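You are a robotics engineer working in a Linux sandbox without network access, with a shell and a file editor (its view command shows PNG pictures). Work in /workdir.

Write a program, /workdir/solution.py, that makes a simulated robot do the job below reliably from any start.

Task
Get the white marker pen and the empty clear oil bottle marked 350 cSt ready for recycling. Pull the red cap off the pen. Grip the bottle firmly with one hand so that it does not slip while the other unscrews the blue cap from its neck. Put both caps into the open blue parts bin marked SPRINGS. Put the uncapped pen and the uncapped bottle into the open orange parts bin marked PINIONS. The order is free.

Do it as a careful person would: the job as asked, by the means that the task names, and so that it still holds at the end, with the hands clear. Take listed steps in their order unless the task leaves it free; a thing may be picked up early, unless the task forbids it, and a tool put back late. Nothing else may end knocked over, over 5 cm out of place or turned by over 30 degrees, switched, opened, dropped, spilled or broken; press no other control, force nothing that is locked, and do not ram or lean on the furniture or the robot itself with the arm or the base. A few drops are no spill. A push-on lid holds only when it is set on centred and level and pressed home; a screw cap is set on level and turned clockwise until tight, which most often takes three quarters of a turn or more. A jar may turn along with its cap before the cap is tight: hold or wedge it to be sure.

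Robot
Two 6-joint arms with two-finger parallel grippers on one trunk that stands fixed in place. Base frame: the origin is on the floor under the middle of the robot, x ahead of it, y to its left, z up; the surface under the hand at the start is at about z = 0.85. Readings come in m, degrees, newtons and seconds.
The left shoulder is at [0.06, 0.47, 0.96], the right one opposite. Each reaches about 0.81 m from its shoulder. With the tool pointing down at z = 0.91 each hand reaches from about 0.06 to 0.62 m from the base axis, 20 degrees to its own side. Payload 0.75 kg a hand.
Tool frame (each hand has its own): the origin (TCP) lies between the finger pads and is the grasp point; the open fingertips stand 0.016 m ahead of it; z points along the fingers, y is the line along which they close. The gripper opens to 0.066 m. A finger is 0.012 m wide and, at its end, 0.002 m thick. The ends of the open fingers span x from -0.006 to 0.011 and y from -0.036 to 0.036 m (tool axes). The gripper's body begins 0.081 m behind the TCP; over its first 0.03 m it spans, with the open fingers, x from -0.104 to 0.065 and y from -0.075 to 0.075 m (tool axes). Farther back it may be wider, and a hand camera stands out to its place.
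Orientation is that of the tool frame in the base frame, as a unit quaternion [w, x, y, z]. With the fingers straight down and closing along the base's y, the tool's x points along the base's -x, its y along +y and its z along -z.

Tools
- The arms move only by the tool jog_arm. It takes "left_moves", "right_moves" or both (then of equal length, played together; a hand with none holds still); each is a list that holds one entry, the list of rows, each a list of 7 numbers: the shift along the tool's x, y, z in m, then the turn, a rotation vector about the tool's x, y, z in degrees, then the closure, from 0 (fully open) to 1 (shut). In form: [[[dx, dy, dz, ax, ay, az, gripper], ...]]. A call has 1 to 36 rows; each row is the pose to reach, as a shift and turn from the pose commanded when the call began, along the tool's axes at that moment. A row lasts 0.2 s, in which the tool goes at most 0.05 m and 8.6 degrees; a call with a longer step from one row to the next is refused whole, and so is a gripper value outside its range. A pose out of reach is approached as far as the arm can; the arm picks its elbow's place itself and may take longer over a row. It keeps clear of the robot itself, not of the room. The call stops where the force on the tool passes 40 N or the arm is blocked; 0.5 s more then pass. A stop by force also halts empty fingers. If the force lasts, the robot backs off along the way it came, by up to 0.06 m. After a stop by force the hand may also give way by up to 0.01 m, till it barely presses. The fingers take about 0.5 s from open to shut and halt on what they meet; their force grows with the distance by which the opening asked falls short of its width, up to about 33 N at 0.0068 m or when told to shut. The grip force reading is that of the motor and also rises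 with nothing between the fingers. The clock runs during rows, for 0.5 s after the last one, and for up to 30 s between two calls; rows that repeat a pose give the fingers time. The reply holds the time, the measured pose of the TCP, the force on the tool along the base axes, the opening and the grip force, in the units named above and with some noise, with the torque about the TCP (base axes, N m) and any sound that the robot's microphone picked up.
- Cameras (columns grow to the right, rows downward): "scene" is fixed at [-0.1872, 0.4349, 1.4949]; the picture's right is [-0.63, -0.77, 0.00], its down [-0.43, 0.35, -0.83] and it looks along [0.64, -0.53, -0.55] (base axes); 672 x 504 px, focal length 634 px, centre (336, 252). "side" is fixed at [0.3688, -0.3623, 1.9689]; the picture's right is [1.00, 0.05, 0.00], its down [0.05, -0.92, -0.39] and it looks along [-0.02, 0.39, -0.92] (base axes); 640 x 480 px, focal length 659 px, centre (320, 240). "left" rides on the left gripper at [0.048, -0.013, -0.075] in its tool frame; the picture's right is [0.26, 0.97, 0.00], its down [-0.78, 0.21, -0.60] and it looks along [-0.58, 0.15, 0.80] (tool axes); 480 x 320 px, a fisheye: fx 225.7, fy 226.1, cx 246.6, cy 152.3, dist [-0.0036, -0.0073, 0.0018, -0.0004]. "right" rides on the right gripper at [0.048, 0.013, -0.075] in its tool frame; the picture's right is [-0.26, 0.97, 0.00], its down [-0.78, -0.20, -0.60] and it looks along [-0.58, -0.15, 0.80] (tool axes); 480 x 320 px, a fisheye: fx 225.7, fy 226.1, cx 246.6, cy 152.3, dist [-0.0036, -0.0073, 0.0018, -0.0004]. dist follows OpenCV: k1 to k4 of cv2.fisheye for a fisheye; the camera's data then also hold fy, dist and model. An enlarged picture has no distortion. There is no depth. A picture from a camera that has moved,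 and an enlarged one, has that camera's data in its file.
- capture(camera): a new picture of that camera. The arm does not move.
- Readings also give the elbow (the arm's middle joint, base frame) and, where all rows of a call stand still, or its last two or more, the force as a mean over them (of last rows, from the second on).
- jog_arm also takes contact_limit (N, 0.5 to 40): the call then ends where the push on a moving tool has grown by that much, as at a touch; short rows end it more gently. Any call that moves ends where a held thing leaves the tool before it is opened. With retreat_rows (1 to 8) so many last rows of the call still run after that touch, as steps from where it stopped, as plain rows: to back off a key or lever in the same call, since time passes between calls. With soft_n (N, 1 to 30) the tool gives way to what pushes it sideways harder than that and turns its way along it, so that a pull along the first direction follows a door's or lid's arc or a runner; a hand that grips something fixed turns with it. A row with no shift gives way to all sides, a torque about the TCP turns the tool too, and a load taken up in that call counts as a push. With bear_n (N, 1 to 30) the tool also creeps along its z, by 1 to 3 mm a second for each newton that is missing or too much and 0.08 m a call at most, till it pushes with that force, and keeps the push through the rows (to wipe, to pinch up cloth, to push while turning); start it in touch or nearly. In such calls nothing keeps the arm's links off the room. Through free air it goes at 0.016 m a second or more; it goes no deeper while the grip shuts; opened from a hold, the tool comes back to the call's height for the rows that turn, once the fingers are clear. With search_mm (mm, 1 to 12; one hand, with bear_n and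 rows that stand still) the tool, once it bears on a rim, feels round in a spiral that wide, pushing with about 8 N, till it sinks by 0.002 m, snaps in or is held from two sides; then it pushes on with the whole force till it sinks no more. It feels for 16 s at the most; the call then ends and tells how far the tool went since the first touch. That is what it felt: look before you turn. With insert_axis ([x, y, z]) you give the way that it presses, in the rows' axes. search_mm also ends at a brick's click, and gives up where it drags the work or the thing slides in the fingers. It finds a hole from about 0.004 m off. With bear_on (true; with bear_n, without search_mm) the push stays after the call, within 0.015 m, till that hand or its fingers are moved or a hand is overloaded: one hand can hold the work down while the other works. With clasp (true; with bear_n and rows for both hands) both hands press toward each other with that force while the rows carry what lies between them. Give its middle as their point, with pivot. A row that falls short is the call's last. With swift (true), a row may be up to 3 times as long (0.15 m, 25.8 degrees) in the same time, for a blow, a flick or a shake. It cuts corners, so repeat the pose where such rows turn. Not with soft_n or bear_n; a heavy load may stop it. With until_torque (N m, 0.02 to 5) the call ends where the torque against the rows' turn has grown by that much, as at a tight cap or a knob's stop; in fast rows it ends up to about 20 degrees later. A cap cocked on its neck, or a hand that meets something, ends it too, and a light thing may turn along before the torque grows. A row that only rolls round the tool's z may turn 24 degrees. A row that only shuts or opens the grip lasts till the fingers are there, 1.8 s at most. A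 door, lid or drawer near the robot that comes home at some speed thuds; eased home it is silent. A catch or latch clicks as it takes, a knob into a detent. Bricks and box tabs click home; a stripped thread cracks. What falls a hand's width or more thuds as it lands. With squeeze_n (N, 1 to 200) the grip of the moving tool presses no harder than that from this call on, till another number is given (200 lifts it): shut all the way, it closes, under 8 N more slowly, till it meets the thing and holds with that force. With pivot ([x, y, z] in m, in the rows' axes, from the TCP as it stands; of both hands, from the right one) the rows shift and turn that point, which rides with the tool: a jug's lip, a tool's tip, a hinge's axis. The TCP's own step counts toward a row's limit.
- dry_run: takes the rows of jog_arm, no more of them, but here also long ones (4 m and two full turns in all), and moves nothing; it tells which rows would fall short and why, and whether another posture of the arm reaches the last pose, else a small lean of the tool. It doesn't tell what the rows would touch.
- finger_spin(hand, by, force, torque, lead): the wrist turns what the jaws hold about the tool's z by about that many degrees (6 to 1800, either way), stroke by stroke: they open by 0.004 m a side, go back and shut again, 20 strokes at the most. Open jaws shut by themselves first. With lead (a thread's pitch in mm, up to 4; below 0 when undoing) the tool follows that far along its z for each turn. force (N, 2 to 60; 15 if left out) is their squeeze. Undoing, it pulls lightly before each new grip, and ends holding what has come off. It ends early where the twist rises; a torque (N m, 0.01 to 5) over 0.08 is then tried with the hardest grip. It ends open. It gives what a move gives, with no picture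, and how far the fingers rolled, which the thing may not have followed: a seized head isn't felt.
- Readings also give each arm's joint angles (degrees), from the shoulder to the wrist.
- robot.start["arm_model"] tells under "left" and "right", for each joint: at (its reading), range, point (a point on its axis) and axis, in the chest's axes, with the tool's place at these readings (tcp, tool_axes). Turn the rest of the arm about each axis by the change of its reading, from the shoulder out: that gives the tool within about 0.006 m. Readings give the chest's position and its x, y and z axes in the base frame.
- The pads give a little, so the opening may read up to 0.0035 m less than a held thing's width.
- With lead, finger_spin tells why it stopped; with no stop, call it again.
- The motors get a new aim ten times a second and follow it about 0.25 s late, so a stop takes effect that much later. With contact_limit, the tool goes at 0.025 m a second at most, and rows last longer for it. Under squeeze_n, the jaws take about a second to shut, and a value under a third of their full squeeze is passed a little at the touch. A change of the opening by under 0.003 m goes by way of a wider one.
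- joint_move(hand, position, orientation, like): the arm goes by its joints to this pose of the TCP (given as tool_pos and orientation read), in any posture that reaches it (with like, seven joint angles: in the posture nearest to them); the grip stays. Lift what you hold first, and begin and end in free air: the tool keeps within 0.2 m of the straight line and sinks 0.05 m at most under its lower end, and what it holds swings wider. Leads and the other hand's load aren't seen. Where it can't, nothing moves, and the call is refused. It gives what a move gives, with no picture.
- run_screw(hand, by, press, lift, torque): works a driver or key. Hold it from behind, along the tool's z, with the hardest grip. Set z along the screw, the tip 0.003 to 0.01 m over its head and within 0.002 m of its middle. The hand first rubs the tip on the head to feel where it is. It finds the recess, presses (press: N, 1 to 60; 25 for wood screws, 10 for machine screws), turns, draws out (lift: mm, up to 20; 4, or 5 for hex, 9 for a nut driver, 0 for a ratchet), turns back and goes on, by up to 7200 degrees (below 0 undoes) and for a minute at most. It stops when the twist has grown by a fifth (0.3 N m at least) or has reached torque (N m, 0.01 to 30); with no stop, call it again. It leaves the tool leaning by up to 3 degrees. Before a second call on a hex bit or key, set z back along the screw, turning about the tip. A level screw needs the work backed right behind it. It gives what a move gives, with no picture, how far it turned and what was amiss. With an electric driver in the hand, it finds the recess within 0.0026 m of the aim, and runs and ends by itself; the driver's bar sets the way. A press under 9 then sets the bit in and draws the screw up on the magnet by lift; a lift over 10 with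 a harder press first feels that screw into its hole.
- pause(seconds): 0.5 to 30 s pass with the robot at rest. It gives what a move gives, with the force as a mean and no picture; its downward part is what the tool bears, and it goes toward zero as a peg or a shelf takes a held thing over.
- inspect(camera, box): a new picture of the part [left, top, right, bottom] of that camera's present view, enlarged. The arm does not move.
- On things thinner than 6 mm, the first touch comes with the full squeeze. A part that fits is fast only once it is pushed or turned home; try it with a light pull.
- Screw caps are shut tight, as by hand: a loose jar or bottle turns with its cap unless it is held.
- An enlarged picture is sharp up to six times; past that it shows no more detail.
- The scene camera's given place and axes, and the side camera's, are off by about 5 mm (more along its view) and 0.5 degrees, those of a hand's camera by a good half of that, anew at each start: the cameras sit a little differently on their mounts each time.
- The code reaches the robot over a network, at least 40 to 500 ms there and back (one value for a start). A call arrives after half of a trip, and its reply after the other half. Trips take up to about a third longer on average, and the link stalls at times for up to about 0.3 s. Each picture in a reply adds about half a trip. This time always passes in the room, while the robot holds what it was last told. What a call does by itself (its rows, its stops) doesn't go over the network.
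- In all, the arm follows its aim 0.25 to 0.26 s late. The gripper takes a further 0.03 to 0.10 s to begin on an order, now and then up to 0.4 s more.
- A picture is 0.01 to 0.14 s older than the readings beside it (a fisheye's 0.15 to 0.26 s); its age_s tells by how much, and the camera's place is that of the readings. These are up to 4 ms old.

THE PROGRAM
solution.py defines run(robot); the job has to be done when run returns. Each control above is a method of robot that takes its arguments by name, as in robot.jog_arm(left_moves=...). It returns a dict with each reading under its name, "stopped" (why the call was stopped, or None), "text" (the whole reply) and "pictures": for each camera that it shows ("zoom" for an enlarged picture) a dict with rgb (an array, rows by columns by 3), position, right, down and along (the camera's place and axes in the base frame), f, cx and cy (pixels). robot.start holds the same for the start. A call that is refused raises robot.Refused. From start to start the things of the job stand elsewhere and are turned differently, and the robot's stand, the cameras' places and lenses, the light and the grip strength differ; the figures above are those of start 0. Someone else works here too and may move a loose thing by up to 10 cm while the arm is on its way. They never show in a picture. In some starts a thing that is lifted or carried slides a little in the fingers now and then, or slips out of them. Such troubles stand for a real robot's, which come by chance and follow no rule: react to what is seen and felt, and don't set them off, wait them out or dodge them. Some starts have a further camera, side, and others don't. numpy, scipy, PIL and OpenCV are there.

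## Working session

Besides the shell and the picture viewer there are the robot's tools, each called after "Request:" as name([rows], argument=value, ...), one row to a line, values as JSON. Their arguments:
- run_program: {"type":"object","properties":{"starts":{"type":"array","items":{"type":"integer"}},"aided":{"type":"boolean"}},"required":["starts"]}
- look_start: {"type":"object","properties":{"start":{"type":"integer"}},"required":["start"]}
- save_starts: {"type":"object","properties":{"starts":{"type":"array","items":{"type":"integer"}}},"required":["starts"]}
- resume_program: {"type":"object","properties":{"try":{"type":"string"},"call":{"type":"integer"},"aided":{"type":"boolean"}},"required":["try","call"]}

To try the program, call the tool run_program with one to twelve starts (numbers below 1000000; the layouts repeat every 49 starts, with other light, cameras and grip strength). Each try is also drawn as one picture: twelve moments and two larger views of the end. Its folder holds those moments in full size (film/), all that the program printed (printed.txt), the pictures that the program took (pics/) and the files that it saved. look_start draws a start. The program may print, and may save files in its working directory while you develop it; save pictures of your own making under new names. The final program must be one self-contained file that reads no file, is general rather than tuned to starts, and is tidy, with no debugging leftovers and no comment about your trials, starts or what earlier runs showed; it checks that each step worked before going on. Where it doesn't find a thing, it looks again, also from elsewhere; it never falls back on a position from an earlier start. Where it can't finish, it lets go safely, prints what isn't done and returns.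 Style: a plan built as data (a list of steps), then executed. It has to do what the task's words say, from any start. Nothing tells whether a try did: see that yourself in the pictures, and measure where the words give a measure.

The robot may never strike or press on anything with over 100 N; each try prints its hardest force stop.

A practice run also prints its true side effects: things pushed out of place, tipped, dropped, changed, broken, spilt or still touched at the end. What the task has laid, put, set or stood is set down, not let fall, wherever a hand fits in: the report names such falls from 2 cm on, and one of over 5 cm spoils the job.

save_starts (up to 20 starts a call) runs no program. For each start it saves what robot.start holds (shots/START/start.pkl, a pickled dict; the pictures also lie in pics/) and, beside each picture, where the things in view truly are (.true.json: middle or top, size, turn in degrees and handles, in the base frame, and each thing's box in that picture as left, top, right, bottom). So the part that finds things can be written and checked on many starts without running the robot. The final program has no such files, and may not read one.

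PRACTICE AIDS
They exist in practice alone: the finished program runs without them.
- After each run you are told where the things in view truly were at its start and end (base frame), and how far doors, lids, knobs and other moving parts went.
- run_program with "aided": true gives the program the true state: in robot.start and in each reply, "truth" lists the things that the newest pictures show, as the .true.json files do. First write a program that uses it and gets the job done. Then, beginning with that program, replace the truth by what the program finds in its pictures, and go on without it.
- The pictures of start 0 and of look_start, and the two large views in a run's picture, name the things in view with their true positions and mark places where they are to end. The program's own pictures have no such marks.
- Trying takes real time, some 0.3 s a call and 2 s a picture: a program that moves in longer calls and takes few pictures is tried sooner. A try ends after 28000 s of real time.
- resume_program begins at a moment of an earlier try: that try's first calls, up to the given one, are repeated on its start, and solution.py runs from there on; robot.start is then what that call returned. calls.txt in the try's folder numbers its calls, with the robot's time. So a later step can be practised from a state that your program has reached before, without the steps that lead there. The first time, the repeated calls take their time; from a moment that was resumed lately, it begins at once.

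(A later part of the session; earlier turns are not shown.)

```bash
cd /workdir && cp /tmp/fallback_022.py solution.py && cat src/a_geometry.py src/b_vision.py
```

```text
"""Uncap a marker pen and an oil bottle and sort the four parts into two bins.

The pictures feed one estimate that holds the places of the things together
with the errors of the arms' joints and of the cameras.  Grasps, two-handed
poses, set-downs and the ways between them are chosen against that estimate.
Units are metres and radians, in the base frame unless said otherwise.
"""
import contextlib
import functools
import itertools
from collections import namedtuple

import cv2
import numpy as np
from scipy.spatial import ConvexHull
from scipy.spatial.transform import Rotation

TABLE = 0.85
HANDS = ("left", "right")
X, Y, Z = np.eye(3)
DEG = np.pi / 180
ROOMY, DEEP = 0.05, 0.005  # Gaps wider and overlaps deeper than these are not measured further.


class Trouble(Exception):
    """A step did not go as planned."""


def other(hand):
    return HANDS[hand == "left"]


# ---------------------------------------------------------------- geometry

def norm(v):
    return np.linalg.norm(v, axis=-1)


def unit(v):
    return v / (norm(v)[..., None] + 1e-12)


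def turn(vector):
    """Rotation matrix of a rotation vector."""
    return cv2.Rodrigues(np.asarray(vector, float))[0]


def turn_of(matrix):
    return Rotation.from_matrix(matrix).as_rotvec()


def heading(angle):
    return np.array([np.cos(angle), np.sin(angle), 0.0])


def axes(z, x=None):
    """Axes with the given z, and with x as near as can be to the given one."""
    z = unit(np.asarray(z, float))
    if x is None:
        x = np.eye(3)[np.argmin(abs(z))]
    x = unit(x - z * (x @ z))
    return np.column_stack([x, np.cross(z, x), z])


class Pose:
    """A place and axes.  pose(points) maps points, a @ b chains two poses."""

    def __init__(self, p=(0, 0, 0), R=np.eye(3)):
        self.p, self.R = np.array(p, float), np.array(R, float)

    def __call__(self, points):
        return np.asarray(points) @ self.R.T + self.p

    def __matmul__(self, other):
        return Pose(self(other.p), self.R @ other.R)

    def inverse(self):
        return Pose(-self.p @ self.R, self.R.T)

    def local(self, points):
        return (np.asarray(points) - self.p) @ self.R

    def shifted(self, by):
        return Pose(self.p + by, self.R)

    def toward(self, other, share):
        return Pose(self.p + share * (other.p - self.p),
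                    self.R @ turn(share * turn_of(self.R.T @ other.R)))

    def apart(self, other):
        """Distance and angle to another pose."""
        return norm(other.p - self.p), norm(turn_of(self.R.T @ other.R))

    def twists(self):
        """Motions (velocity at the origin, spin) along and about the own axes."""
        spin = np.vstack([np.cross(self.p, self.R.T).T, self.R])
        return np.hstack([np.vstack([self.R, np.zeros((3, 3))]), spin])


class Solid:
    """The convex hull of some points."""

    def __init__(self, points):
        self.points = np.asarray(points, float)
        self.planes = np.unique(ConvexHull(self.points).equations.round(6), axis=0)

    def distance(self, points):
        """A lower bound of each point's distance, below 0 inside."""
        return (points @ self.planes[:, :3].T + self.planes[:, 3]).max(axis=-1)

    def hides(self, eye, points, margin):
        """Which points lie behind the solid, grown by margin, as seen from eye."""
        rate = (points - eye) @ self.planes[:, :3].T
        rate[abs(rate) < 1e-9] = 1e-9
        cut = (margin - self.planes[:, :3] @ eye - self.planes[:, 3]) / rate
        enter = np.where(rate < 0, cut, 0).max(axis=1).clip(0)
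        leave = np.where(rate > 0, cut, np.inf).min(axis=1)
        return enter < np.minimum(leave, 1 - 0.002 / norm(points - eye))


def box(xs, ys, zs):
    return np.array(list(itertools.product(xs, ys, zs)), float)


def rings(*profile, count=12):
    """Points of a body of revolution about z, from (radius, z) pairs."""
    a = np.arange(count) * 2 * np.pi / count
    return np.vstack([np.column_stack([r * np.cos(a), r * np.sin(a), np.full(count, z)])
                      for r, z in profile])


def rounded_box(half_x, half_y, radius, zs):
    a = np.linspace(0, np.pi / 2, 5)
    corner = np.column_stack([half_x - radius * (1 - np.cos(a)), half_y - radius * (1 - np.sin(a))])
    return np.array([[sx * x, sy * y, z] for x, y in corner
                     for sx in (-1, 1) for sy in (-1, 1) for z in zs])


def filled(points, spacing):
    """The points, and more along the edges of their convex hull."""
    edges = {tuple(sorted(pair)) for face in ConvexHull(points).simplices
             for pair in itertools.combinations(face, 2)}
    lines = [np.linspace(points[i], points[j], int(norm(points[i] - points[j]) / spacing) + 2)
             for i, j in edges]
    lines = np.vstack(lines)
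    return lines[np.unique((lines / spacing).round(), axis=0, return_index=True)[1]]


class Body:
    """Convex solids that move together, with points along their edges."""

    def __init__(self, placed, spacing):
        clouds = [pose(solid.points) for solid, pose in placed]
        planes = [Solid(cloud).planes for cloud in clouds]
        self.planes, self.first = np.vstack(planes), np.cumsum([0] + [len(p) for p in planes[:-1]])
        self.points = np.vstack([filled(cloud, spacing) for cloud in clouds])
        low, high = self.points.min(axis=0), self.points.max(axis=0)
        self.middle, self.half = (low + high) / 2, (high - low) / 2

    def distance(self, points, limit):
        points = points[(abs(points - self.middle) < self.half + limit).all(axis=1)]
        if not len(points):
            return limit
        heights = self.planes[:, :3] @ points.T + self.planes[:, 3:]
        return min(limit, np.maximum.reduceat(heights, self.first).min())

    def gap(self, pose, other, other_pose, limit=ROOMY):
        if norm(pose(self.middle) - other_pose(other.middle)) > norm(self.half) + norm(other.half) + limit:
            return limit
        relative = pose.inverse() @ other_pose
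        limit = self.distance(relative(other.points), limit)
        return limit if limit < -DEEP else other.distance(relative.local(self.points), limit)


# ------------------------------------------------------------------- robot

JOINTS = [0, 1, 3, 4, 5, 6]
OPEN = 0.066
TIP = 0.016


class Arm:
    """Kinematics of one arm: waist, shoulder, elbow and a three-joint wrist."""

    def __init__(self, model, chest):
        points = np.array(model["point"]) + chest
        self.shoulder = points[1]
        self.upper, self.fore = norm(points[3] - points[1]), norm(points[5] - points[3])
        self.hand = norm(np.array(model["tcp"]) + chest - points[5])
        self.sign = np.sign(model["axis"][0][2])
        self.low, self.high = np.array(model["range"])[JOINTS].T * DEG
        between = np.arccos(unit(points[3] - points[1]) @ unit(points[5] - points[3]))
        self.bend = model["at"][3] * DEG - between

    def chain(self, q):
        """The tool's pose, and a point on and the axis of each joint."""
        waist = turn(Z * self.sign * q[0])
        elbow = self.shoulder + waist @ turn(Y * (q[1] + self.bend))[:, 2] * self.upper
        fore = waist @ turn(Y * (q[1] + q[2])) @ turn(Z * self.sign * q[3])
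        wrist = elbow + fore[:, 2] * self.fore
        R = fore @ turn(Y * q[4]) @ turn(Z * self.sign * q[5])
        points = np.array([self.shoulder, self.shoulder, elbow, wrist, wrist, wrist])
        spins = np.array([self.sign * Z, waist[:, 1], waist[:, 1],
                          self.sign * fore[:, 2], fore[:, 1], self.sign * R[:, 2]])
        return Pose(wrist + R[:, 2] * self.hand, R), points, spins

    def pose(self, q):
        return self.chain(q)[0]

    def angles(self, pose):
        """Joint angles for a pose (elbow up, wrist bent forward), limits aside."""
        d = pose.p - self.hand * pose.R[:, 2] - self.shoulder
        cosine = (d @ d - self.upper ** 2 - self.fore ** 2) / (2 * self.upper * self.fore)
        fold = np.arccos(np.clip(cosine, -1, 1))
        swing = np.arctan2(d[1], d[0])
        lean = np.arctan2(norm(d[:2]), d[2]) - np.arctan2(
            self.fore * np.sin(fold), self.upper + self.fore * np.cos(fold))
        W = (turn(Z * swing) @ turn(Y * (lean + fold))).T @ pose.R
        return np.array([self.sign * swing, lean - self.bend, fold + self.bend,
                         self.sign * np.arctan2(W[1, 2], W[0, 2]),
                         np.arccos(np.clip(W[2, 2], -1, 1)),
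                         self.sign * np.arctan2(W[2, 1], -W[2, 0])])

    def slack(self, q):
        """How far the posture is from joint limits, full stretch and a straight wrist."""
        return min((q - self.low).min() - 7 * DEG, (self.high - q).min() - 7 * DEG,
                   q[2] - self.bend - 22 * DEG, 150 * DEG - q[2], q[4] - 18 * DEG,
                   150 * DEG - abs(q[3]))


def finger_section(side, behind, inner, outer, xs):
    return box(xs, [side * inner, side * outer], [TIP - behind])


def finger_solids(side):
    """The wedge and the base of a finger, with the jaws shut."""
    end = finger_section(side, 0.0, 0.0, 0.0018, (-0.0012, 0.0085))
    waist = finger_section(side, 0.043, 0.0039, 0.0193, (-0.0163, 0.0175))
    knuckle = finger_section(side, 0.066, 0.005, 0.027, (-0.027, 0.026))
    root = finger_section(side, 0.088, 0.0065, 0.027, (-0.02, 0.02))
    return Solid(np.vstack([end, waist])), Solid(np.vstack([waist, knuckle, root]))


FINGERS = {side: finger_solids(side) for side in (-1, 1)}
HOUSING = [(-0.103, -0.093), (-0.115, -0.117), (-0.072, -0.138), (-0.06, -0.112)]
PALM = [Solid(points) for points in (
    box((-0.02, 0.02), (-0.076, 0.076), (-0.072, -0.098)),
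    np.vstack([box((-0.034, 0.034), (-0.03, 0.03), (-0.093, -0.099)),
               box((-0.02, 0.02), (-0.076, 0.076), (-0.093, -0.099))]),
    np.array([[x, y, z] for x, z in HOUSING for y in (-0.025, 0.025)]),
    box((-0.07, -0.03), (-0.018, 0.018), (-0.11, -0.135)),
    box((-0.038, 0.02), (-0.02, 0.02), (-0.084, -0.134)),
    rings((0.03, -0.126), (0.042, -0.135), (0.042, -0.16), (0.036, -0.225), count=8))]
LENS = {hand: Solid(np.array([[x, side * y, z] for y in (0.002, 0.026) for x, z in (
    (0.02, -0.083), (0.02, -0.09), (0.054, -0.091), (0.066, -0.081), (0.057, -0.068))]))
    for hand, side in zip(HANDS, (-1, 1))}
LINK = Solid(rings((0.034, -0.02), (0.034, 0.33), count=8))
LINK_BODY = Body([(LINK, Pose())], 0.05)


def hand_solids(hand, pose, opening):
    """(solid, pose) pairs of a hand: the two wedges first, the hand's camera last."""
    jaws = {side: pose @ Pose(Y * side * opening / 2) for side in FINGERS}
    return ([(FINGERS[side][k], jaws[side]) for k in (0, 1) for side in FINGERS]
            + [(solid, pose) for solid in PALM + [LENS[hand]]])


@functools.lru_cache(maxsize=None)
def hand_body(hand, millimetres):
    return Body(hand_solids(hand, Pose(), millimetres / 1000), 0.014)


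def link_solids(arm, q):
    shoulder, _, elbow, wrist = arm.chain(q)[1][:4]
    return [(LINK, Pose(a, axes(b - a))) for a, b in ((shoulder, elbow), (elbow, wrist))]


# ------------------------------------------------------------------ things

# A coloured piece of a thing.  A band is a label's stripe, seen on its near side only.
Patch = namedtuple("Patch", "colour points band", defaults=[False])

BINS = ("blue bin", "orange bin")
BIN_HALF = np.array([0.0475, 0.075, 0.025])
BIN_WALL = 0.0045
BIN_FLOOR = 0.003
PEN_RADIUS = 0.0085
BOTTLE_RADIUS = 0.0183

BIN_SHELL = rounded_box(*BIN_HALF[:2], 0.0045, (-BIN_HALF[2], BIN_HALF[2]))
BIN_HULL = Solid(BIN_SHELL)
BIN_LABELS = Solid(box((-0.038, 0.038), (-0.08, 0.08), (-0.03, 0.0)))
BIN_WALLS = [box((s * BIN_HALF[0], s * (BIN_HALF[0] - BIN_WALL)), (-BIN_HALF[1], BIN_HALF[1]),
                 (-BIN_HALF[2], BIN_HALF[2])) for s in (-1, 1)]
BIN_WALLS += [box((-BIN_HALF[0], BIN_HALF[0]), (s * BIN_HALF[1], s * (BIN_HALF[1] - BIN_WALL)),
                  (-BIN_HALF[2], BIN_HALF[2])) for s in (-1, 1)]
BARREL = ((PEN_RADIUS, -0.059), (PEN_RADIUS, 0.031))
NIB = ((0.007, 0.031), (0.002, 0.059))
NIB_COLLAR = ((0.0055, 0.031), (0.0055, 0.049))
RED_CAP = ((PEN_RADIUS, -0.022), (PEN_RADIUS, 0.0205), (0.007, 0.022))
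FLASK = ((BOTTLE_RADIUS, -0.055), (BOTTLE_RADIUS, 0.028), (0.011, 0.037))
STRIPE = ((BOTTLE_RADIUS, 0.005), (BOTTLE_RADIUS, 0.016))
NECK = ((0.012, 0.037), (0.01, 0.055))
BLUE_CAP = ((0.013, -0.008), (0.013, 0.007), (0.012, 0.008))
BLUE_CAP_AND_RING = ((0.012, 0.0395), (0.013, 0.042), (0.013, 0.057), (0.012, 0.058))


class Thing:
    """A thing of the job.  Its pose is in the frame of the hand that holds it, if any.

    The z axis of a round thing runs along it, toward its cap or closed end.
    pale is the profile of its white part.  capped_patches show while the cap is on.
    A lost thing keeps its last pose till it is found again.  A stowed one has been laid or seen in its bin.
    """

    def __init__(self, name, shapes, patches, pale=None, cap=None, seat=0.0, capped_patches=None):
        self.name, self.pale, self.cap, self.seat = name, pale, cap, seat
        self.own_solids = [Solid(shape) for shape in shapes]
        self.own_patches, self.capped_patches = patches, capped_patches
        self.pose, self.holder, self.lost, self.stowed = None, None, True, False

    def solids(self):
        seated = [(s, Pose(Z * self.seat)) for s in self.cap.own_solids] if self.cap else []
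        return [(s, Pose()) for s in self.own_solids] + seated

    def body(self):
        return thing_body(self, bool(self.cap))

    def points(self):
        return np.vstack([place(solid.points) for solid, place in self.solids()])

    def patches(self):
        return self.capped_patches if self.cap else self.own_patches

    def rests(self):
        """Axes in which the thing can rest on the bench."""
        if self.name in BINS:
            return [turn(Z * yaw * DEG) for yaw in range(0, 180, 12)]
        laid = [axes(heading(yaw * DEG), Z) for yaw in range(0, 360, 20)]
        return laid if self.name == "pen" else laid + [np.eye(3)]


@functools.lru_cache(maxsize=None)
def thing_body(thing, capped):
    return Body(thing.solids()[:None if capped else len(thing.own_solids)], 0.008)


def make_things():
    def patch(colour, profile, along=0.0, band=False):
        return Patch(colour, rings(*profile, count=32) + Z * along, band)

    red = Thing("red cap", [rings(*RED_CAP)], [patch("red", RED_CAP)])
    blue = Thing("blue cap", [rings(*BLUE_CAP)], [patch("blue", BLUE_CAP)])
    stripe = patch("blue", STRIPE, band=True)
    return {thing.name: thing for thing in (
        Thing("blue bin", BIN_WALLS, [Patch("blue", BIN_SHELL)]),
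        Thing("orange bin", BIN_WALLS, [Patch("orange", BIN_SHELL)]),
        Thing("pen", [rings(*BARREL), rings(*NIB)], [patch("red", NIB_COLLAR)], BARREL,
              red, 0.053, [patch("red", RED_CAP, 0.053)]),
        Thing("bottle", [rings(*FLASK), rings(*NECK)], [stripe], None,
              blue, 0.05, [patch("blue", BLUE_CAP_AND_RING), stripe]),
        red, blue)}

# ---------------------------------------------------------------- pictures

HUES = {"red": (-18, 7), "orange": (7, 30), "blue": (192, 232)}


def sample(image, pixels):
    flat = pixels.reshape(len(pixels), -1, 2).astype(np.float32)
    values = cv2.remap(image, flat, None, cv2.INTER_LINEAR, borderMode=cv2.BORDER_REPLICATE)
    return values.reshape(pixels.shape[:-1] + image.shape[2:])


def balanced(rgb):
    """A picture without its colour cast, judged by the nearly grey pixels."""
    rgb = np.asarray(rgb, np.float32)
    pixels = rgb[::3, ::3].reshape(-1, 3)
    top = pixels.max(axis=1)
    grey = pixels[(top > 70) & (top < 250) & (np.ptp(pixels, axis=1) < 0.22 * top)]
    return rgb / np.median(grey / grey.mean(axis=1, keepdims=True), axis=0) if len(grey) > 200 else rgb


def picture_pose(picture):
    R = np.column_stack([picture["right"], picture["down"], picture["along"]])
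    return Pose(picture["position"], Rotation.from_matrix(R).as_matrix())


class View:
    """One picture with its lens and colour maps; eye is the camera's estimated pose."""

    def __init__(self, camera, picture):
        self.camera = camera
        self.given = self.eye = picture_pose(picture)
        self.f = np.array([picture["f"], picture.get("fy", picture["f"])])
        self.centre = np.array([picture["cx"], picture["cy"]]) - 0.5
        self.dist = picture["dist"] if picture.get("model") == "fisheye" else None
        self.rgb = balanced(picture["rgb"])
        self.size = np.array(self.rgb.shape[1::-1])
        r, g, b = self.rgb.transpose(2, 0, 1)
        self.grey = (r + g + b) / 3
        self.shade = np.log(cv2.GaussianBlur(self.rgb, (0, 0), 0.6) + 25)
        self.chroma = np.dstack([r - g, b - (r + g) / 2])
        hue = (cv2.cvtColor(self.rgb / 255, cv2.COLOR_RGB2HSV)[..., 0] + 60) % 360 - 60
        vivid = np.ptp(self.rgb, axis=2) / (self.rgb.max(axis=2) + 40)
        self.masks = {colour: ((hue > low) & (hue <= high)
                               & (vivid > (0.135 if colour == "blue" else 0.22))).astype(np.float32)
                      for colour, (low, high) in HUES.items()}
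        self.masks["white"] = ((vivid < 0.13) & (self.grey > 95)).astype(np.float32)
        self.masks["contour"] = cv2.erode(self.masks["blue"], np.ones((3, 3)))

    def bent(self, angle):
        return 1 + sum(k * angle ** (2 * i + 2) for i, k in enumerate(self.dist))

    def project(self, points):
        d = self.eye.local(points)
        if self.dist is None:
            return self.centre + self.f * d[..., :2] / d[..., 2:].clip(1e-3)
        angle = np.arctan2(norm(d[..., :2]), d[..., 2])
        return self.centre + self.f * unit(d[..., :2]) * (angle * self.bent(angle))[..., None]

    def ray(self, pixel):
        m = (np.asarray(pixel) - self.centre) / self.f
        if self.dist is None:
            return self.eye.R @ unit(np.append(m, 1))
        angle = norm(m) / self.bent(norm(m) / self.bent(norm(m)))
        return self.eye.R @ np.append(unit(m) * np.sin(angle), np.cos(angle))

    def at_height(self, pixel, height):
        ray = self.ray(pixel)
        return self.eye.p + ray * (height - self.eye.p[2]) / min(ray[2], -1e-3)

    def scale(self, point):
        """Pixels per metre at a point."""
        return self.f[0] / norm(point - self.eye.p)

    def shows(self, points):
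        pixels = self.project(points)
        return (((pixels > 2) & (pixels < self.size - 3)).all(axis=-1)
                & (unit(self.eye.local(points))[..., 2] > 0.5))

    def gradient(self, points, normals):
        """Pixels along each normal per metre that its point moves."""
        base = self.project(points)
        return np.column_stack([((self.project(points + 1e-4 * e) - base) * normals).sum(axis=1)
                                for e in (X, Y, Z)]) / 1e-4

    def outline(self, points, band=False):
        """Points along the border of a patch, and the border's outward normals in the picture."""
        if band:
            starts, ends = self.band_border(points)
        else:
            d = (points - self.eye.p) @ axes(points.mean(axis=0) - self.eye.p)
            flat = (1000 * d[:, :2] / d[:, 2:].clip(1e-3)).astype(np.float32)
            starts = points[cv2.convexHull(flat, returnPoints=False).ravel()]
            ends = np.roll(starts, -1, axis=0)
        lengths = norm(self.project(ends) - self.project(starts)) + 1e-6
        total = np.cumsum(lengths)
        count = int(np.clip(total[-1] / 2, 24, 120))
        along = (np.arange(count) + 0.5) * total[-1] / count
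        k = np.searchsorted(total, along)
        border = ends[k] + (starts[k] - ends[k]) * ((total[k] - along) / lengths[k])[:, None]
        pixels = self.project(border)
        tangents = unit(self.project(border + 1e-3 * (ends[k] - starts[k])) - pixels)
        normals = tangents[:, ::-1] * [1, -1]
        return border, normals * np.sign(((pixels - pixels.mean(axis=0)) * normals).sum())

    def band_border(self, points):
        lower, upper = np.split(points, 2)
        facing = (unit(lower - lower.mean(axis=0)) * unit(self.eye.p - lower)).sum(axis=1)
        width = max(2, int((facing > 0.12).sum()) // 2)
        near = (np.argmax(facing) + np.arange(-width, width + 1)) % len(lower)
        loop = np.vstack([lower[near], upper[near[::-1]]])
        return loop, np.roll(loop, -1, axis=0)

    def edges(self, colour, pixels, normals, reach):
        """Where along each normal the colour ends, and whether it does so within reach."""
        steps = np.arange(-reach - 2.5, reach + 2.6, 0.5)
        track = pixels[:, None] + normals[:, None] * steps[:, None]
        if colour == "finger":
            tone = sample(self.grey, track)[..., None]
            inner, outer = tone[:, :-10, 0], tone[:, 10:, 0]
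            fall = np.where((inner < 130) & (outer > 1.5 * inner + 35), (outer - inner) / 80, 0)
        elif colour == "contour":
            tone = sample(self.shade, track)
            fall = np.minimum(norm(tone[:, 7:-3] - tone[:, 3:-7]) / 0.2, 3)
        else:
            tone, mask = sample(self.chroma, track), sample(self.masks[colour], track)
            fall = (mask[:, 1:-9] + mask[:, 3:-7] - mask[:, 7:-3] - mask[:, 9:-1]) / 2
        middle = steps[5:-5]
        best = np.argmax(fall * (1 - 0.2 * (middle / reach) ** 2), axis=1)
        rows = np.arange(len(pixels))[:, None]
        slope = norm(tone[:, 2:] - tone[:, :-2])[rows, best[:, None] + np.arange(9)]
        slope = (slope - 0.4 * slope.max(axis=1, keepdims=True)).clip(0)
        offset = middle[best] + slope @ np.arange(-2, 2.1, 0.5) / (slope.sum(axis=1) + 1e-9)
        return offset, fall[rows[:, 0], best] > 0.55

    def match(self, colour, pixels, normals, radius):
        """The shift within radius at which a border best encloses the colour.

        With it come its score and the share of the border that has the colour inside.
        """
        girth = max(1.2, 0.012 * norm(np.diff(pixels, axis=0)).sum())
        stride = max(1.0, radius / 12)
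        grid = np.arange(-int(radius / stride), int(radius / stride) + 1) * stride
        shifts = np.array([s for s in itertools.product(grid, grid) if np.hypot(*s) <= radius])
        girth = max(girth, 0.7 * stride)
        places = shifts[:, None] + pixels
        inside = sample(self.masks[colour], places - girth * normals)
        outside = sample(self.masks[colour], places + 1.3 * girth * normals)
        score = inside.mean(axis=1) - 0.7 * outside.mean(axis=1)
        if colour == "contour":
            across, along = (norm(sample(self.shade, places + girth * way) - sample(self.shade, places - girth * way))
                             for way in (normals, normals[:, ::-1] * [1, -1]))
            inside *= outside * ((across - 1.5 * along) / 0.12).clip(0, 1)
            score = 1.8 * inside.mean(axis=1) - 0.9
        best = np.argmax(score - 0.05 * norm(shifts) / max(radius, 1))
        return shifts[best], score[best], inside[best].mean()

    def ridge(self, middles, along, radius):
        """How plainly a white rod with these points on its axis stands out."""
        across = unit(np.cross(along, middles - self.eye.p))
        offsets = radius * np.linspace(-1.6, 1.6, 13)
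        tones = np.median(sample(self.rgb, self.project(middles[:, None] + across[:, None] * offsets[:, None])), axis=0)
        grey, core = tones.mean(axis=1), tones[4:9]
        white = core.mean(axis=1).max() > 0.85 * grey.max() and np.ptp(core.mean(axis=0)) < 0.25 * core.mean()
        return abs(np.diff(grey)).sum() / grey.max() if white else 0.0

    def blank(self, points):
        """Wipe the colours from the image of some points' hull."""
        hull = cv2.convexHull(self.project(points).round().astype(np.int32))
        for mask in self.masks.values():
            cv2.fillConvexPoly(mask, hull, 0)
            cv2.polylines(mask, [hull], True, 0, 7)

    def blobs(self, colour):
        """Centre and area of each region of a colour."""
        _, _, stats, centres = cv2.connectedComponentsWithStats(self.masks[colour].astype(np.uint8))
        return [(c, s[4]) for c, s in zip(centres[1:], stats[1:]) if s[4] >= 8]
```

```bash
cd /workdir && cat src/c_world.py src/d_find.py
```

```text
# ---------------------------------------------------------------- estimate

Match = namedtuple("Match", "shift score filled share colour")

JOINT_ERROR = np.array([1.2, 0.5, 0.5, 1.8, 3.0, 2.2]) * DEG
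JOINT_DRIFT = np.array([0.2, 0.2, 0.2, 0.4, 0.4, 0.4]) * DEG


def spread(shift, angle):
    """Variances of a pose from its deviations in metres and degrees."""
    return np.diag(np.concatenate([np.ones(3) * shift, np.ones(3) * angle * DEG]) ** 2)


class World:
    """A Kalman filter over joint errors, camera mounts and the poses of the things."""

    def __init__(self, start):
        chest = np.array(start["chest position"])
        self.arms = {h: Arm(start["arm_model"][h], chest) for h in HANDS}
        self.things = make_things()
        self.cameras = [c for c in start["pictures"] if c not in HANDS]
        self.mounts = {}
        for h in HANDS:
            model = start["arm_model"][h]
            tool = Pose(np.array(model["tcp"]) + chest, axes(*np.array(model["tool_axes"])[[2, 0]]))
            self.mounts[h] = tool.inverse() @ picture_pose(start["pictures"][h])
        priors = {h + " joints": np.diag(JOINT_ERROR ** 2) for h in HANDS}
        priors.update({h: spread(0.0025, 0.3) for h in HANDS})
        priors.update({c: spread(np.array([0.005, 0.005, 0.012]), 0.5) for c in self.cameras})
        self.priors, self.errors = dict(priors), {name: np.zeros(6) for name in priors}
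        priors.update({name: spread(0.1, 10) for name in self.things})
        self.slots = {name: slice(6 * k, 6 * k + 6) for k, name in enumerate(priors)}
        self.P = np.zeros((6 * len(priors), 6 * len(priors)))
        for name, prior in priors.items():
            self.P[self.slots[name], self.slots[name]] = prior
        self.q, self.opening = {}, {}
        self.front, self.back, self.backgrounds = np.inf, -np.inf, []
        self.read(start)

    def read(self, reply):
        for h in HANDS:
            if h + "_tool_pos" in reply:
                w, x, y, z = reply[h + "_orientation"]
                self.set_tool(h, Pose(reply[h + "_tool_pos"], Rotation.from_quat([x, y, z, w]).as_matrix()))
                self.opening[h] = reply[h + "_gripper_width"]

    def set_tool(self, hand, pose):
        q = self.arms[hand].angles(pose)
        moved = min(1.0, abs(q - self.q.get(hand, q)).max() / (30 * DEG))
        self.loosen(hand + " joints", np.diag(JOINT_DRIFT ** 2) * moved)
        self.q[hand] = q

    def loosen(self, name, variance):
        self.P[self.slots[name], self.slots[name]] += variance

    def doubt(self, share):
        """Trust what is known of the joints and cameras less, by a share of the first doubt."""
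        for name, prior in self.priors.items():
            self.loosen(name, share * prior)

    def joints(self, hand):
        return self.q[hand] + self.errors[hand + " joints"]

    def tool(self, hand):
        return self.arms[hand].pose(self.joints(hand))

    def where(self, thing):
        return self.tool(thing.holder) @ thing.pose if thing.holder else thing.pose

    def known(self):
        return [thing for thing in self.things.values() if thing.pose is not None]

    def separate(self):
        """The things, but for caps that are still on."""
        return [t for t in self.things.values() if all(t is not u.cap for u in self.things.values())]

    def held(self, hand):
        return next((thing for thing in self.known() if thing.holder == hand), None)

    def bin_at(self, point):
        """The bin that a point lies in or over."""
        return next((b for b in self.known() if b.name in BINS
                     and (abs(b.pose.local(point)[:2]) < BIN_HALF[:2]).all()), None)

    def floor(self, point):
        return TABLE + (BIN_FLOOR if self.bin_at(point) else 0.0)

    def survey_bench(self, views):
        """The bench is bare as far forward and back as the things stand.  All else in view is clutter."""
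        self.backgrounds = [view for view in views if view.camera in self.cameras]
        for thing in self.known():
            points = thing.pose(thing.points())
            self.front, self.back = min(self.front, points[:, 0].min()), max(self.back, points[:, 0].max() + 0.025)
            for view in self.backgrounds:
                self.aim(view)
                view.blank(points)

    def put(self, thing, pose, variance, holder=None):
        """Start a thing's estimate anew; pose and variance are in the holder's axes."""
        slot = self.slots[thing.name]
        self.P[slot, :] = self.P[:, slot] = 0
        self.P[slot, slot] = variance
        thing.pose, thing.holder = pose, holder

    def let_go(self, thing, pose):
        """Note that a thing has come to rest below a pose: on end if it was steep enough, else on its side."""
        points, z = thing.points(), pose.R[:, 2]
        width, _, length = np.ptp(points, axis=0)
        R = axes(z * Z if length * norm(z[:2]) < width * abs(z[2]) else z * (X + Y))
        rest = Pose([*pose.p[:2], self.floor(pose.p) - (points @ R[2]).min()], R)
        self.put(thing, rest, spread(np.array([0.006, 0.006, 0.003]), 5))

    def save(self):
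        return ({name: e.copy() for name, e in self.errors.items()}, self.P.copy(),
                [(thing, thing.pose, thing.holder) for thing in self.things.values()])

    def restore(self, saved, step=None):
        """Go back to a saved state, changed by step."""
        errors, P, things = saved
        step = np.zeros(len(P)) if step is None else step
        self.errors = {name: e + step[self.slots[name]] for name, e in errors.items()}
        self.P = P.copy()
        for thing, pose, holder in things:
            d = step[self.slots[thing.name]]
            thing.pose = pose and Pose(pose.p + d[:3], turn(d[3:]) @ pose.R)
            thing.holder = holder

    def view(self, camera, picture):
        view = View(camera, picture)
        if camera in HANDS:
            self.set_tool(camera, view.given @ self.mounts[camera].inverse())
        self.aim(view)
        return view

    def aim(self, view):
        camera, error = view.camera, self.errors[view.camera]
        base = self.tool(camera) @ self.mounts[camera] if camera in HANDS else view.given
        view.eye = base @ Pose(error[:3], turn(error[3:]))

    def sway(self, hand=None, name=None, pose=None):
        """How each unknown moves something that a hand carries, or that has a slot of its own."""
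        twists = np.zeros((6, len(self.P)))
        if hand:
            _, points, spins = self.arms[hand].chain(self.joints(hand))
            twists[:, self.slots[hand + " joints"]] = np.hstack([np.cross(points, spins), spins]).T
        if name:
            twists[:, self.slots[name]] = pose.twists()
        return twists

    def jacobian(self, view, hand, thing, points, normals):
        """Pixels along the normals per unit of each unknown, for points of a hand or a thing."""
        R = self.tool(hand).R if hand else np.eye(3)
        twists = self.sway(hand, thing.name, Pose(self.where(thing).p, R)) if thing else self.sway(hand)
        twists -= self.sway(view.camera if view.camera in HANDS else None, view.camera, view.eye)
        g = view.gradient(points, normals)
        return np.hstack([g, np.cross(points, g)]) @ twists

    def deviation(self, H):
        return np.sqrt(np.linalg.eigvalsh(H @ self.P @ H.T)[-1])

    def screens(self, view, but=None, margin=0.001):
        """(solid, pose, margin) of all that may hide something from a camera."""
        found = []
        for h in HANDS:
            solids = hand_solids(h, self.tool(h), self.opening[h])
            if h == view.camera:
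                found += [(s, pose, 0.001) for s, pose in solids[:-1]]
            else:
                tip = self.tool(h).p
                H = self.jacobian(view, h, None, np.array([tip, tip]), np.eye(2))
                doubt = min(0.03, 2 * self.deviation(H) / view.scale(tip)) if view.shows(tip) else 0.02
                found += [(s, pose, 0.002 + doubt) for s, pose in solids]
                found += [(s, pose, 0.015 + doubt) for s, pose in link_solids(self.arms[h], self.joints(h))]
        for thing in self.known():
            pose = self.where(thing)
            if thing is not but and not thing.lost:
                found += [(s, pose @ place, margin) for s, place in thing.solids()]
            elif thing is but and thing.seat:
                found.append((thing.own_solids[0], pose, 0.0))
        return found

    @staticmethod
    def in_sight(view, points, screens):
        seen = view.shows(points)
        for solid, pose, margin in screens:
            seen &= ~solid.hides(pose.local(view.eye.p), pose.local(points), margin)
        return seen

    def borders(self, view, thing, pose, screens):
        """Colour, border points, normals and share in sight of each patch of a thing.

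        Colour tells nothing in front of a bin of that colour.  What lies in it is told by its contour.
        White stands out from a bin, though not from the bench.
        """
        inside = None if thing.holder else self.bin_at(pose.p)
        white = [Patch("white", rings(*thing.pale, count=32))] if thing.pale and inside else []
        for colour, points, band in white + thing.patches():
            points = pose(points)
            end_on = abs(unit(points.mean(axis=0) - view.eye.p) @ pose.R[:, 2]) > 0.82
            if not view.shows(points).any() or band and end_on:
                continue
            points, normals = view.outline(points, band)
            seen = self.in_sight(view, points, screens)
            backdrop = self.things.get(colour + " bin", thing)
            if backdrop is not thing and backdrop.pose and not band:
                if backdrop is inside:
                    colour = "contour"
                else:
                    beyond = backdrop.pose.local(points + unit(points - view.eye.p))
                    seen &= ~BIN_HULL.hides(backdrop.pose.local(view.eye.p), beyond, 0.004)
            share = seen.mean()
            if thing.name in BINS:
                seen &= BIN_LABELS.distance(pose.local(points)) > 0
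            if seen.mean() > 0.6 or colour != "contour" and (seen.mean() > 0.25 or seen.sum() > 20):
                yield colour, points[seen], normals[seen], share

    def finger_borders(self, view):
        hand = view.camera
        tool = self.tool(hand)
        for solid, pose in hand_solids(hand, tool, self.opening[hand])[:2]:
            points, normals = view.outline(pose(solid.points))
            near_tip = tool.local(points)[:, 2] > TIP - 0.035
            yield "finger", points[near_tip], normals[near_tip], 1.0

    def search(self, view, thing, screens):
        """Match a thing's image near where it is expected."""
        pose = self.where(thing)
        borders = list(self.borders(view, thing, pose, screens))
        if not borders:
            return Match(None, 0.0, 0.0, 0.0, None)
        colour = borders[0][0]
        points, normals = (np.vstack([b[k] for b in borders if b[0] == colour]) for k in (1, 2))
        H = self.jacobian(view, thing.holder, thing, np.tile(points.mean(axis=0), (2, 1)), np.eye(2))
        radius = 3 + 3.3 * self.deviation(H)
        return Match(*view.match(colour, view.project(points), normals, min(radius, 120)),
                     max(b[3] for b in borders), colour)

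    def observe(self, view, things=None):
        """Fit the estimate to a picture.  Gives the things seen, and those plainly not there."""
        self.aim(view)
        starts, plain = {}, set()
        for thing in things or [t for t in self.known() if not t.lost]:
            match = self.search(view, thing, self.screens(view, thing))
            if match.score > 0.38:
                starts[thing] = match.shift
            if match.share > 0.6 and match.colour != "contour" and (match.score > 0.38 or match.filled < 0.75):
                plain.add(thing)
        saved = self.save()
        while True:
            support, surprise = self.fit(view, starts, saved, fingers=not things)
            worst = min(support, key=support.get, default=None)
            if worst and support[worst] > 0.5 and max(surprise.values()) > 30:
                worst = max(surprise, key=surprise.get)
                plain.add(worst)
            elif not worst or support[worst] > 0.5:
                break
            del starts[worst]
        return set(starts), {t for t in plain - set(starts)
                             if self.search(view, t, self.screens(view, t, 0.006)).share > 0.4}

    def fit(self, view, starts, saved, fingers):
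        """Iterated update from the edges of the things in starts.

        Gives for each the share of its border that lies on an edge, and how
        much its own measurements strained the estimate.
        """
        self.restore(saved)
        self.aim(view)
        prior, step = np.linalg.inv(saved[1]), np.zeros(len(self.P))
        fingers &= view.camera in HANDS and not self.held(view.camera) and self.opening[view.camera] > 0.02
        support, blocks = {}, {}
        for k, reach in enumerate((6, 5, 4, 3, 2, 2)):
            for thing in list(starts) + [None] * fingers:
                borders = (self.borders(view, thing, self.where(thing), self.screens(view, thing))
                           if thing else self.finger_borders(view))
                A, b, hits = np.zeros_like(prior), np.zeros(len(step)), []
                for colour, points, normals, share in borders:
                    shift = starts[thing] if thing and k == 0 else np.zeros(2)
                    scale = view.scale(points.mean(axis=0))
                    span = reach * max(1.0, scale / 1500)
                    offset, found = view.edges(colour, view.project(points) + shift, normals, span)
                    noise = 0.4 + 0.0002 * scale
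                    hits.append(found & (abs(offset) < 3 * noise))
                    weight = found / (1 + (offset / max(1.5 * noise, 0.4 * span)) ** 2)
                    weight *= min(1.0, 14 * share / len(points)) / noise ** 2
                    H = self.jacobian(view, thing.holder if thing else view.camera, thing, points, normals)
                    target = offset + normals @ shift + H @ step
                    # All edges of a patch may lie a little inward or outward together.
                    W = np.diag(weight) - np.outer(weight, weight) / (weight.sum() + 1 / (0.6 * noise) ** 2)
                    A += H.T @ W @ H
                    b += H.T @ W @ target
                blocks[thing] = A, b
                if thing:
                    support[thing] = np.concatenate(hits).mean() if hits else 0.0
            information = prior + sum(A for A, _ in blocks.values())
            pull = sum((b for _, b in blocks.values()), np.zeros(len(step)))
            step = np.linalg.solve(information, pull)
            self.restore(saved, step)
            self.aim(view)
        self.P = np.linalg.inv(information)
        self.P = (self.P + self.P.T) / 2
        surprise = {}
        for thing in starts:
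            A, b = blocks[thing]
            change = step - np.linalg.solve(information - A, pull - b)
            surprise[thing] = change @ (information - A) @ change
        return support, surprise



# ----------------------------------------------------------------- finding

BENCH_LOW, BENCH_HIGH = np.array([0.15, -0.55]), np.array([0.68, 0.6])
RESTING = spread(np.array([0.007, 0.007, 0.0007]), np.array([0.3, 0.3, 7]))
GRIPPED = spread(np.array([0.002, 0.0003, 0.002]), np.array([0.7, 3, 0.7]))


def resting_guesses(world, view, thing, last):
    """Resting poses that put the thing's chief patch on a region of its colour, or in a bin of it."""
    patch, points = thing.patches()[0], thing.points()
    middle, screens = patch.points.mean(axis=0), world.screens(view, thing)
    regions, backdrop = view.blobs(patch.colour), world.things.get(patch.colour + " bin", thing)
    if backdrop is not thing and not backdrop.lost and view.shows(backdrop.pose.p):
        inside = backdrop.pose(box((-0.017, 0.017), (-0.045, -0.015, 0.015, 0.045), [-0.012]))
        regions += [(pixel, None) for pixel in view.project(inside)]
    for pixel, area in regions:
        for R in thing.rests():
            height = (R @ middle)[2] - (points @ R[2]).min()
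            floor = TABLE if thing.name in BINS else world.floor(view.at_height(pixel, TABLE + height))
            pose = Pose(view.at_height(pixel, floor + height) - R @ middle, R)
            if not ((BENCH_LOW < pose.p[:2]) & (pose.p[:2] < BENCH_HIGH)).all():
                continue
            corners = view.project(pose(patch.points)).astype(np.float32)
            if not area or 0.15 < area / (cv2.contourArea(cv2.convexHull(corners)) + 1) < 2.5:
                world.put(thing, pose, RESTING * (6 if thing.name in BINS else 1))
                match = world.search(view, thing, screens)
                if match.score > 0.38:
                    spot = view.at_height(view.project(pose(middle)) + match.shift, floor + height)
                    thing.pose = pose.shifted(spot - pose(middle))
                    yield match.score + 0.2 * match.share - unlikelihood(world, thing, last), thing.pose


def gripped_guesses(world, view, thing, last):
    """Poses to which a held thing may have slid or swivelled between the fingers."""
    slides = np.linspace(-0.35, 0.35, 9) * np.ptp(thing.points()[:, 2])
    for angle, slide in itertools.product(range(-60, 61, 15), slides):
        pose = Pose(R=turn(Y * angle * DEG)) @ last @ Pose(Z * slide)
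        world.put(thing, pose, 3 * GRIPPED, thing.holder)
        match = world.search(view, thing, world.screens(view, thing))
        if match.score > 0.38:
            yield match.score + 0.2 * match.share - 0.002 * abs(angle) - 3 * abs(slide), pose


def paleness(world, view, thing):
    """From -1 to 1: how plainly a picture shows the thing's white part; 0 if it can't tell."""
    if not thing.pale:
        return 0.0
    (radius, low), (_, high) = thing.pale
    pose = world.where(thing)
    middles = pose(np.outer(np.linspace(low, high, 16)[1:-1], Z))
    near = middles + 1.1 * radius * unit(np.cross(pose.R[:, 2], np.cross(view.eye.p - middles, pose.R[:, 2])))
    middles = middles[world.in_sight(view, near, world.screens(view, thing))]
    return min(view.ridge(middles, pose.R[:, 2], radius) / 0.3 - 1, 1) if len(middles) > 3 else 0.0


def evidence(world, views, thing):
    """Above 0 as far as the pictures show the thing where it is taken to be."""
    total, weight = 0.0, 0.6
    for view in views:
        world.aim(view)
        match = world.search(view, thing, world.screens(view, thing))
        share = match.share * min(view.scale(world.where(thing).p) / 600, 2)
        total += share * (match.score + 0.15 * paleness(world, view, thing) - 0.45)
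        weight += share
    return total / weight


def unlikelihood(world, thing, last):
    """What speaks against a resting thing's new place: a long way, an overlap, or clutter that was there before."""
    pose, patch = thing.pose, thing.patches()[0]
    total = 0.8 * max(0, norm(pose.p - last.p) - 0.12) if last else 0.0
    if thing.name in BINS:
        return total
    total += 0.15 * (thing.stowed and not world.bin_at(pose.p))
    for neighbour in [t for t in world.known() if t is not thing and not (t.holder or t.lost)]:
        if neighbour.name in BINS:
            outside = (abs(neighbour.pose.local(pose(thing.points()))[:, :2]) - BIN_HALF[:2]).max(axis=1)
            total += 0.3 * (outside.min() < -0.008 and outside.max() > 0.002)
        else:
            total += 0.3 * (thing.body().gap(pose, neighbour.body(), neighbour.pose) < -DEEP)
    middle = pose(patch.points.mean(axis=0))
    inner = middle + np.outer([0.2, 0.5, 0.8], pose(patch.points) - middle).reshape(-1, 3)
    if last and middle[2] < TABLE + 0.03:
        for view in world.backgrounds:
            world.aim(view)
            if view.shows(middle):
                total += min(0.3, sample(view.masks[patch.colour], view.project(inner)).mean())
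    return total


def find(world, views, thing):
    """Place a thing where the pictures, all of this moment, show it best.

    Tells whether they show it.  If they don't, the estimate stays as it was.
    """
    saved, last, holder = world.save(), thing.pose, thing.holder
    outcomes = [(evidence(world, views, thing) + 0.03, saved)] if last else []
    guesses, tried = [(0.4, last, None)] if last else [], []
    for view in views:
        world.restore(saved)
        world.aim(view)
        if holder in (None, view.camera):
            source = gripped_guesses if holder else resting_guesses
            guesses += [(score, pose, view) for score, pose in source(world, view, thing, last)]
    near = (0.004, 10 * DEG) if holder else (0.025, 50 * DEG)
    for _, pose, first in sorted(guesses, key=lambda entry: -entry[0]):
        if len(tried) == 10 or any(np.less(pose.apart(earlier), near).all() for earlier in tried):
            continue
        tried.append(pose)
        world.restore(saved)
        world.put(thing, pose, 3 * GRIPPED if holder else RESTING, holder)
        if any([world.observe(view, [thing])[0] for view in sorted(views, key=lambda v: v is not first)]):
            against = 0.03 if holder else unlikelihood(world, thing, last)
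            outcomes.append((evidence(world, views, thing) - against, world.save()))
    score, state = max(outcomes, key=lambda entry: entry[0], default=(0, saved))
    world.restore(state if score > 0.07 else saved)
    return score > 0.07
```

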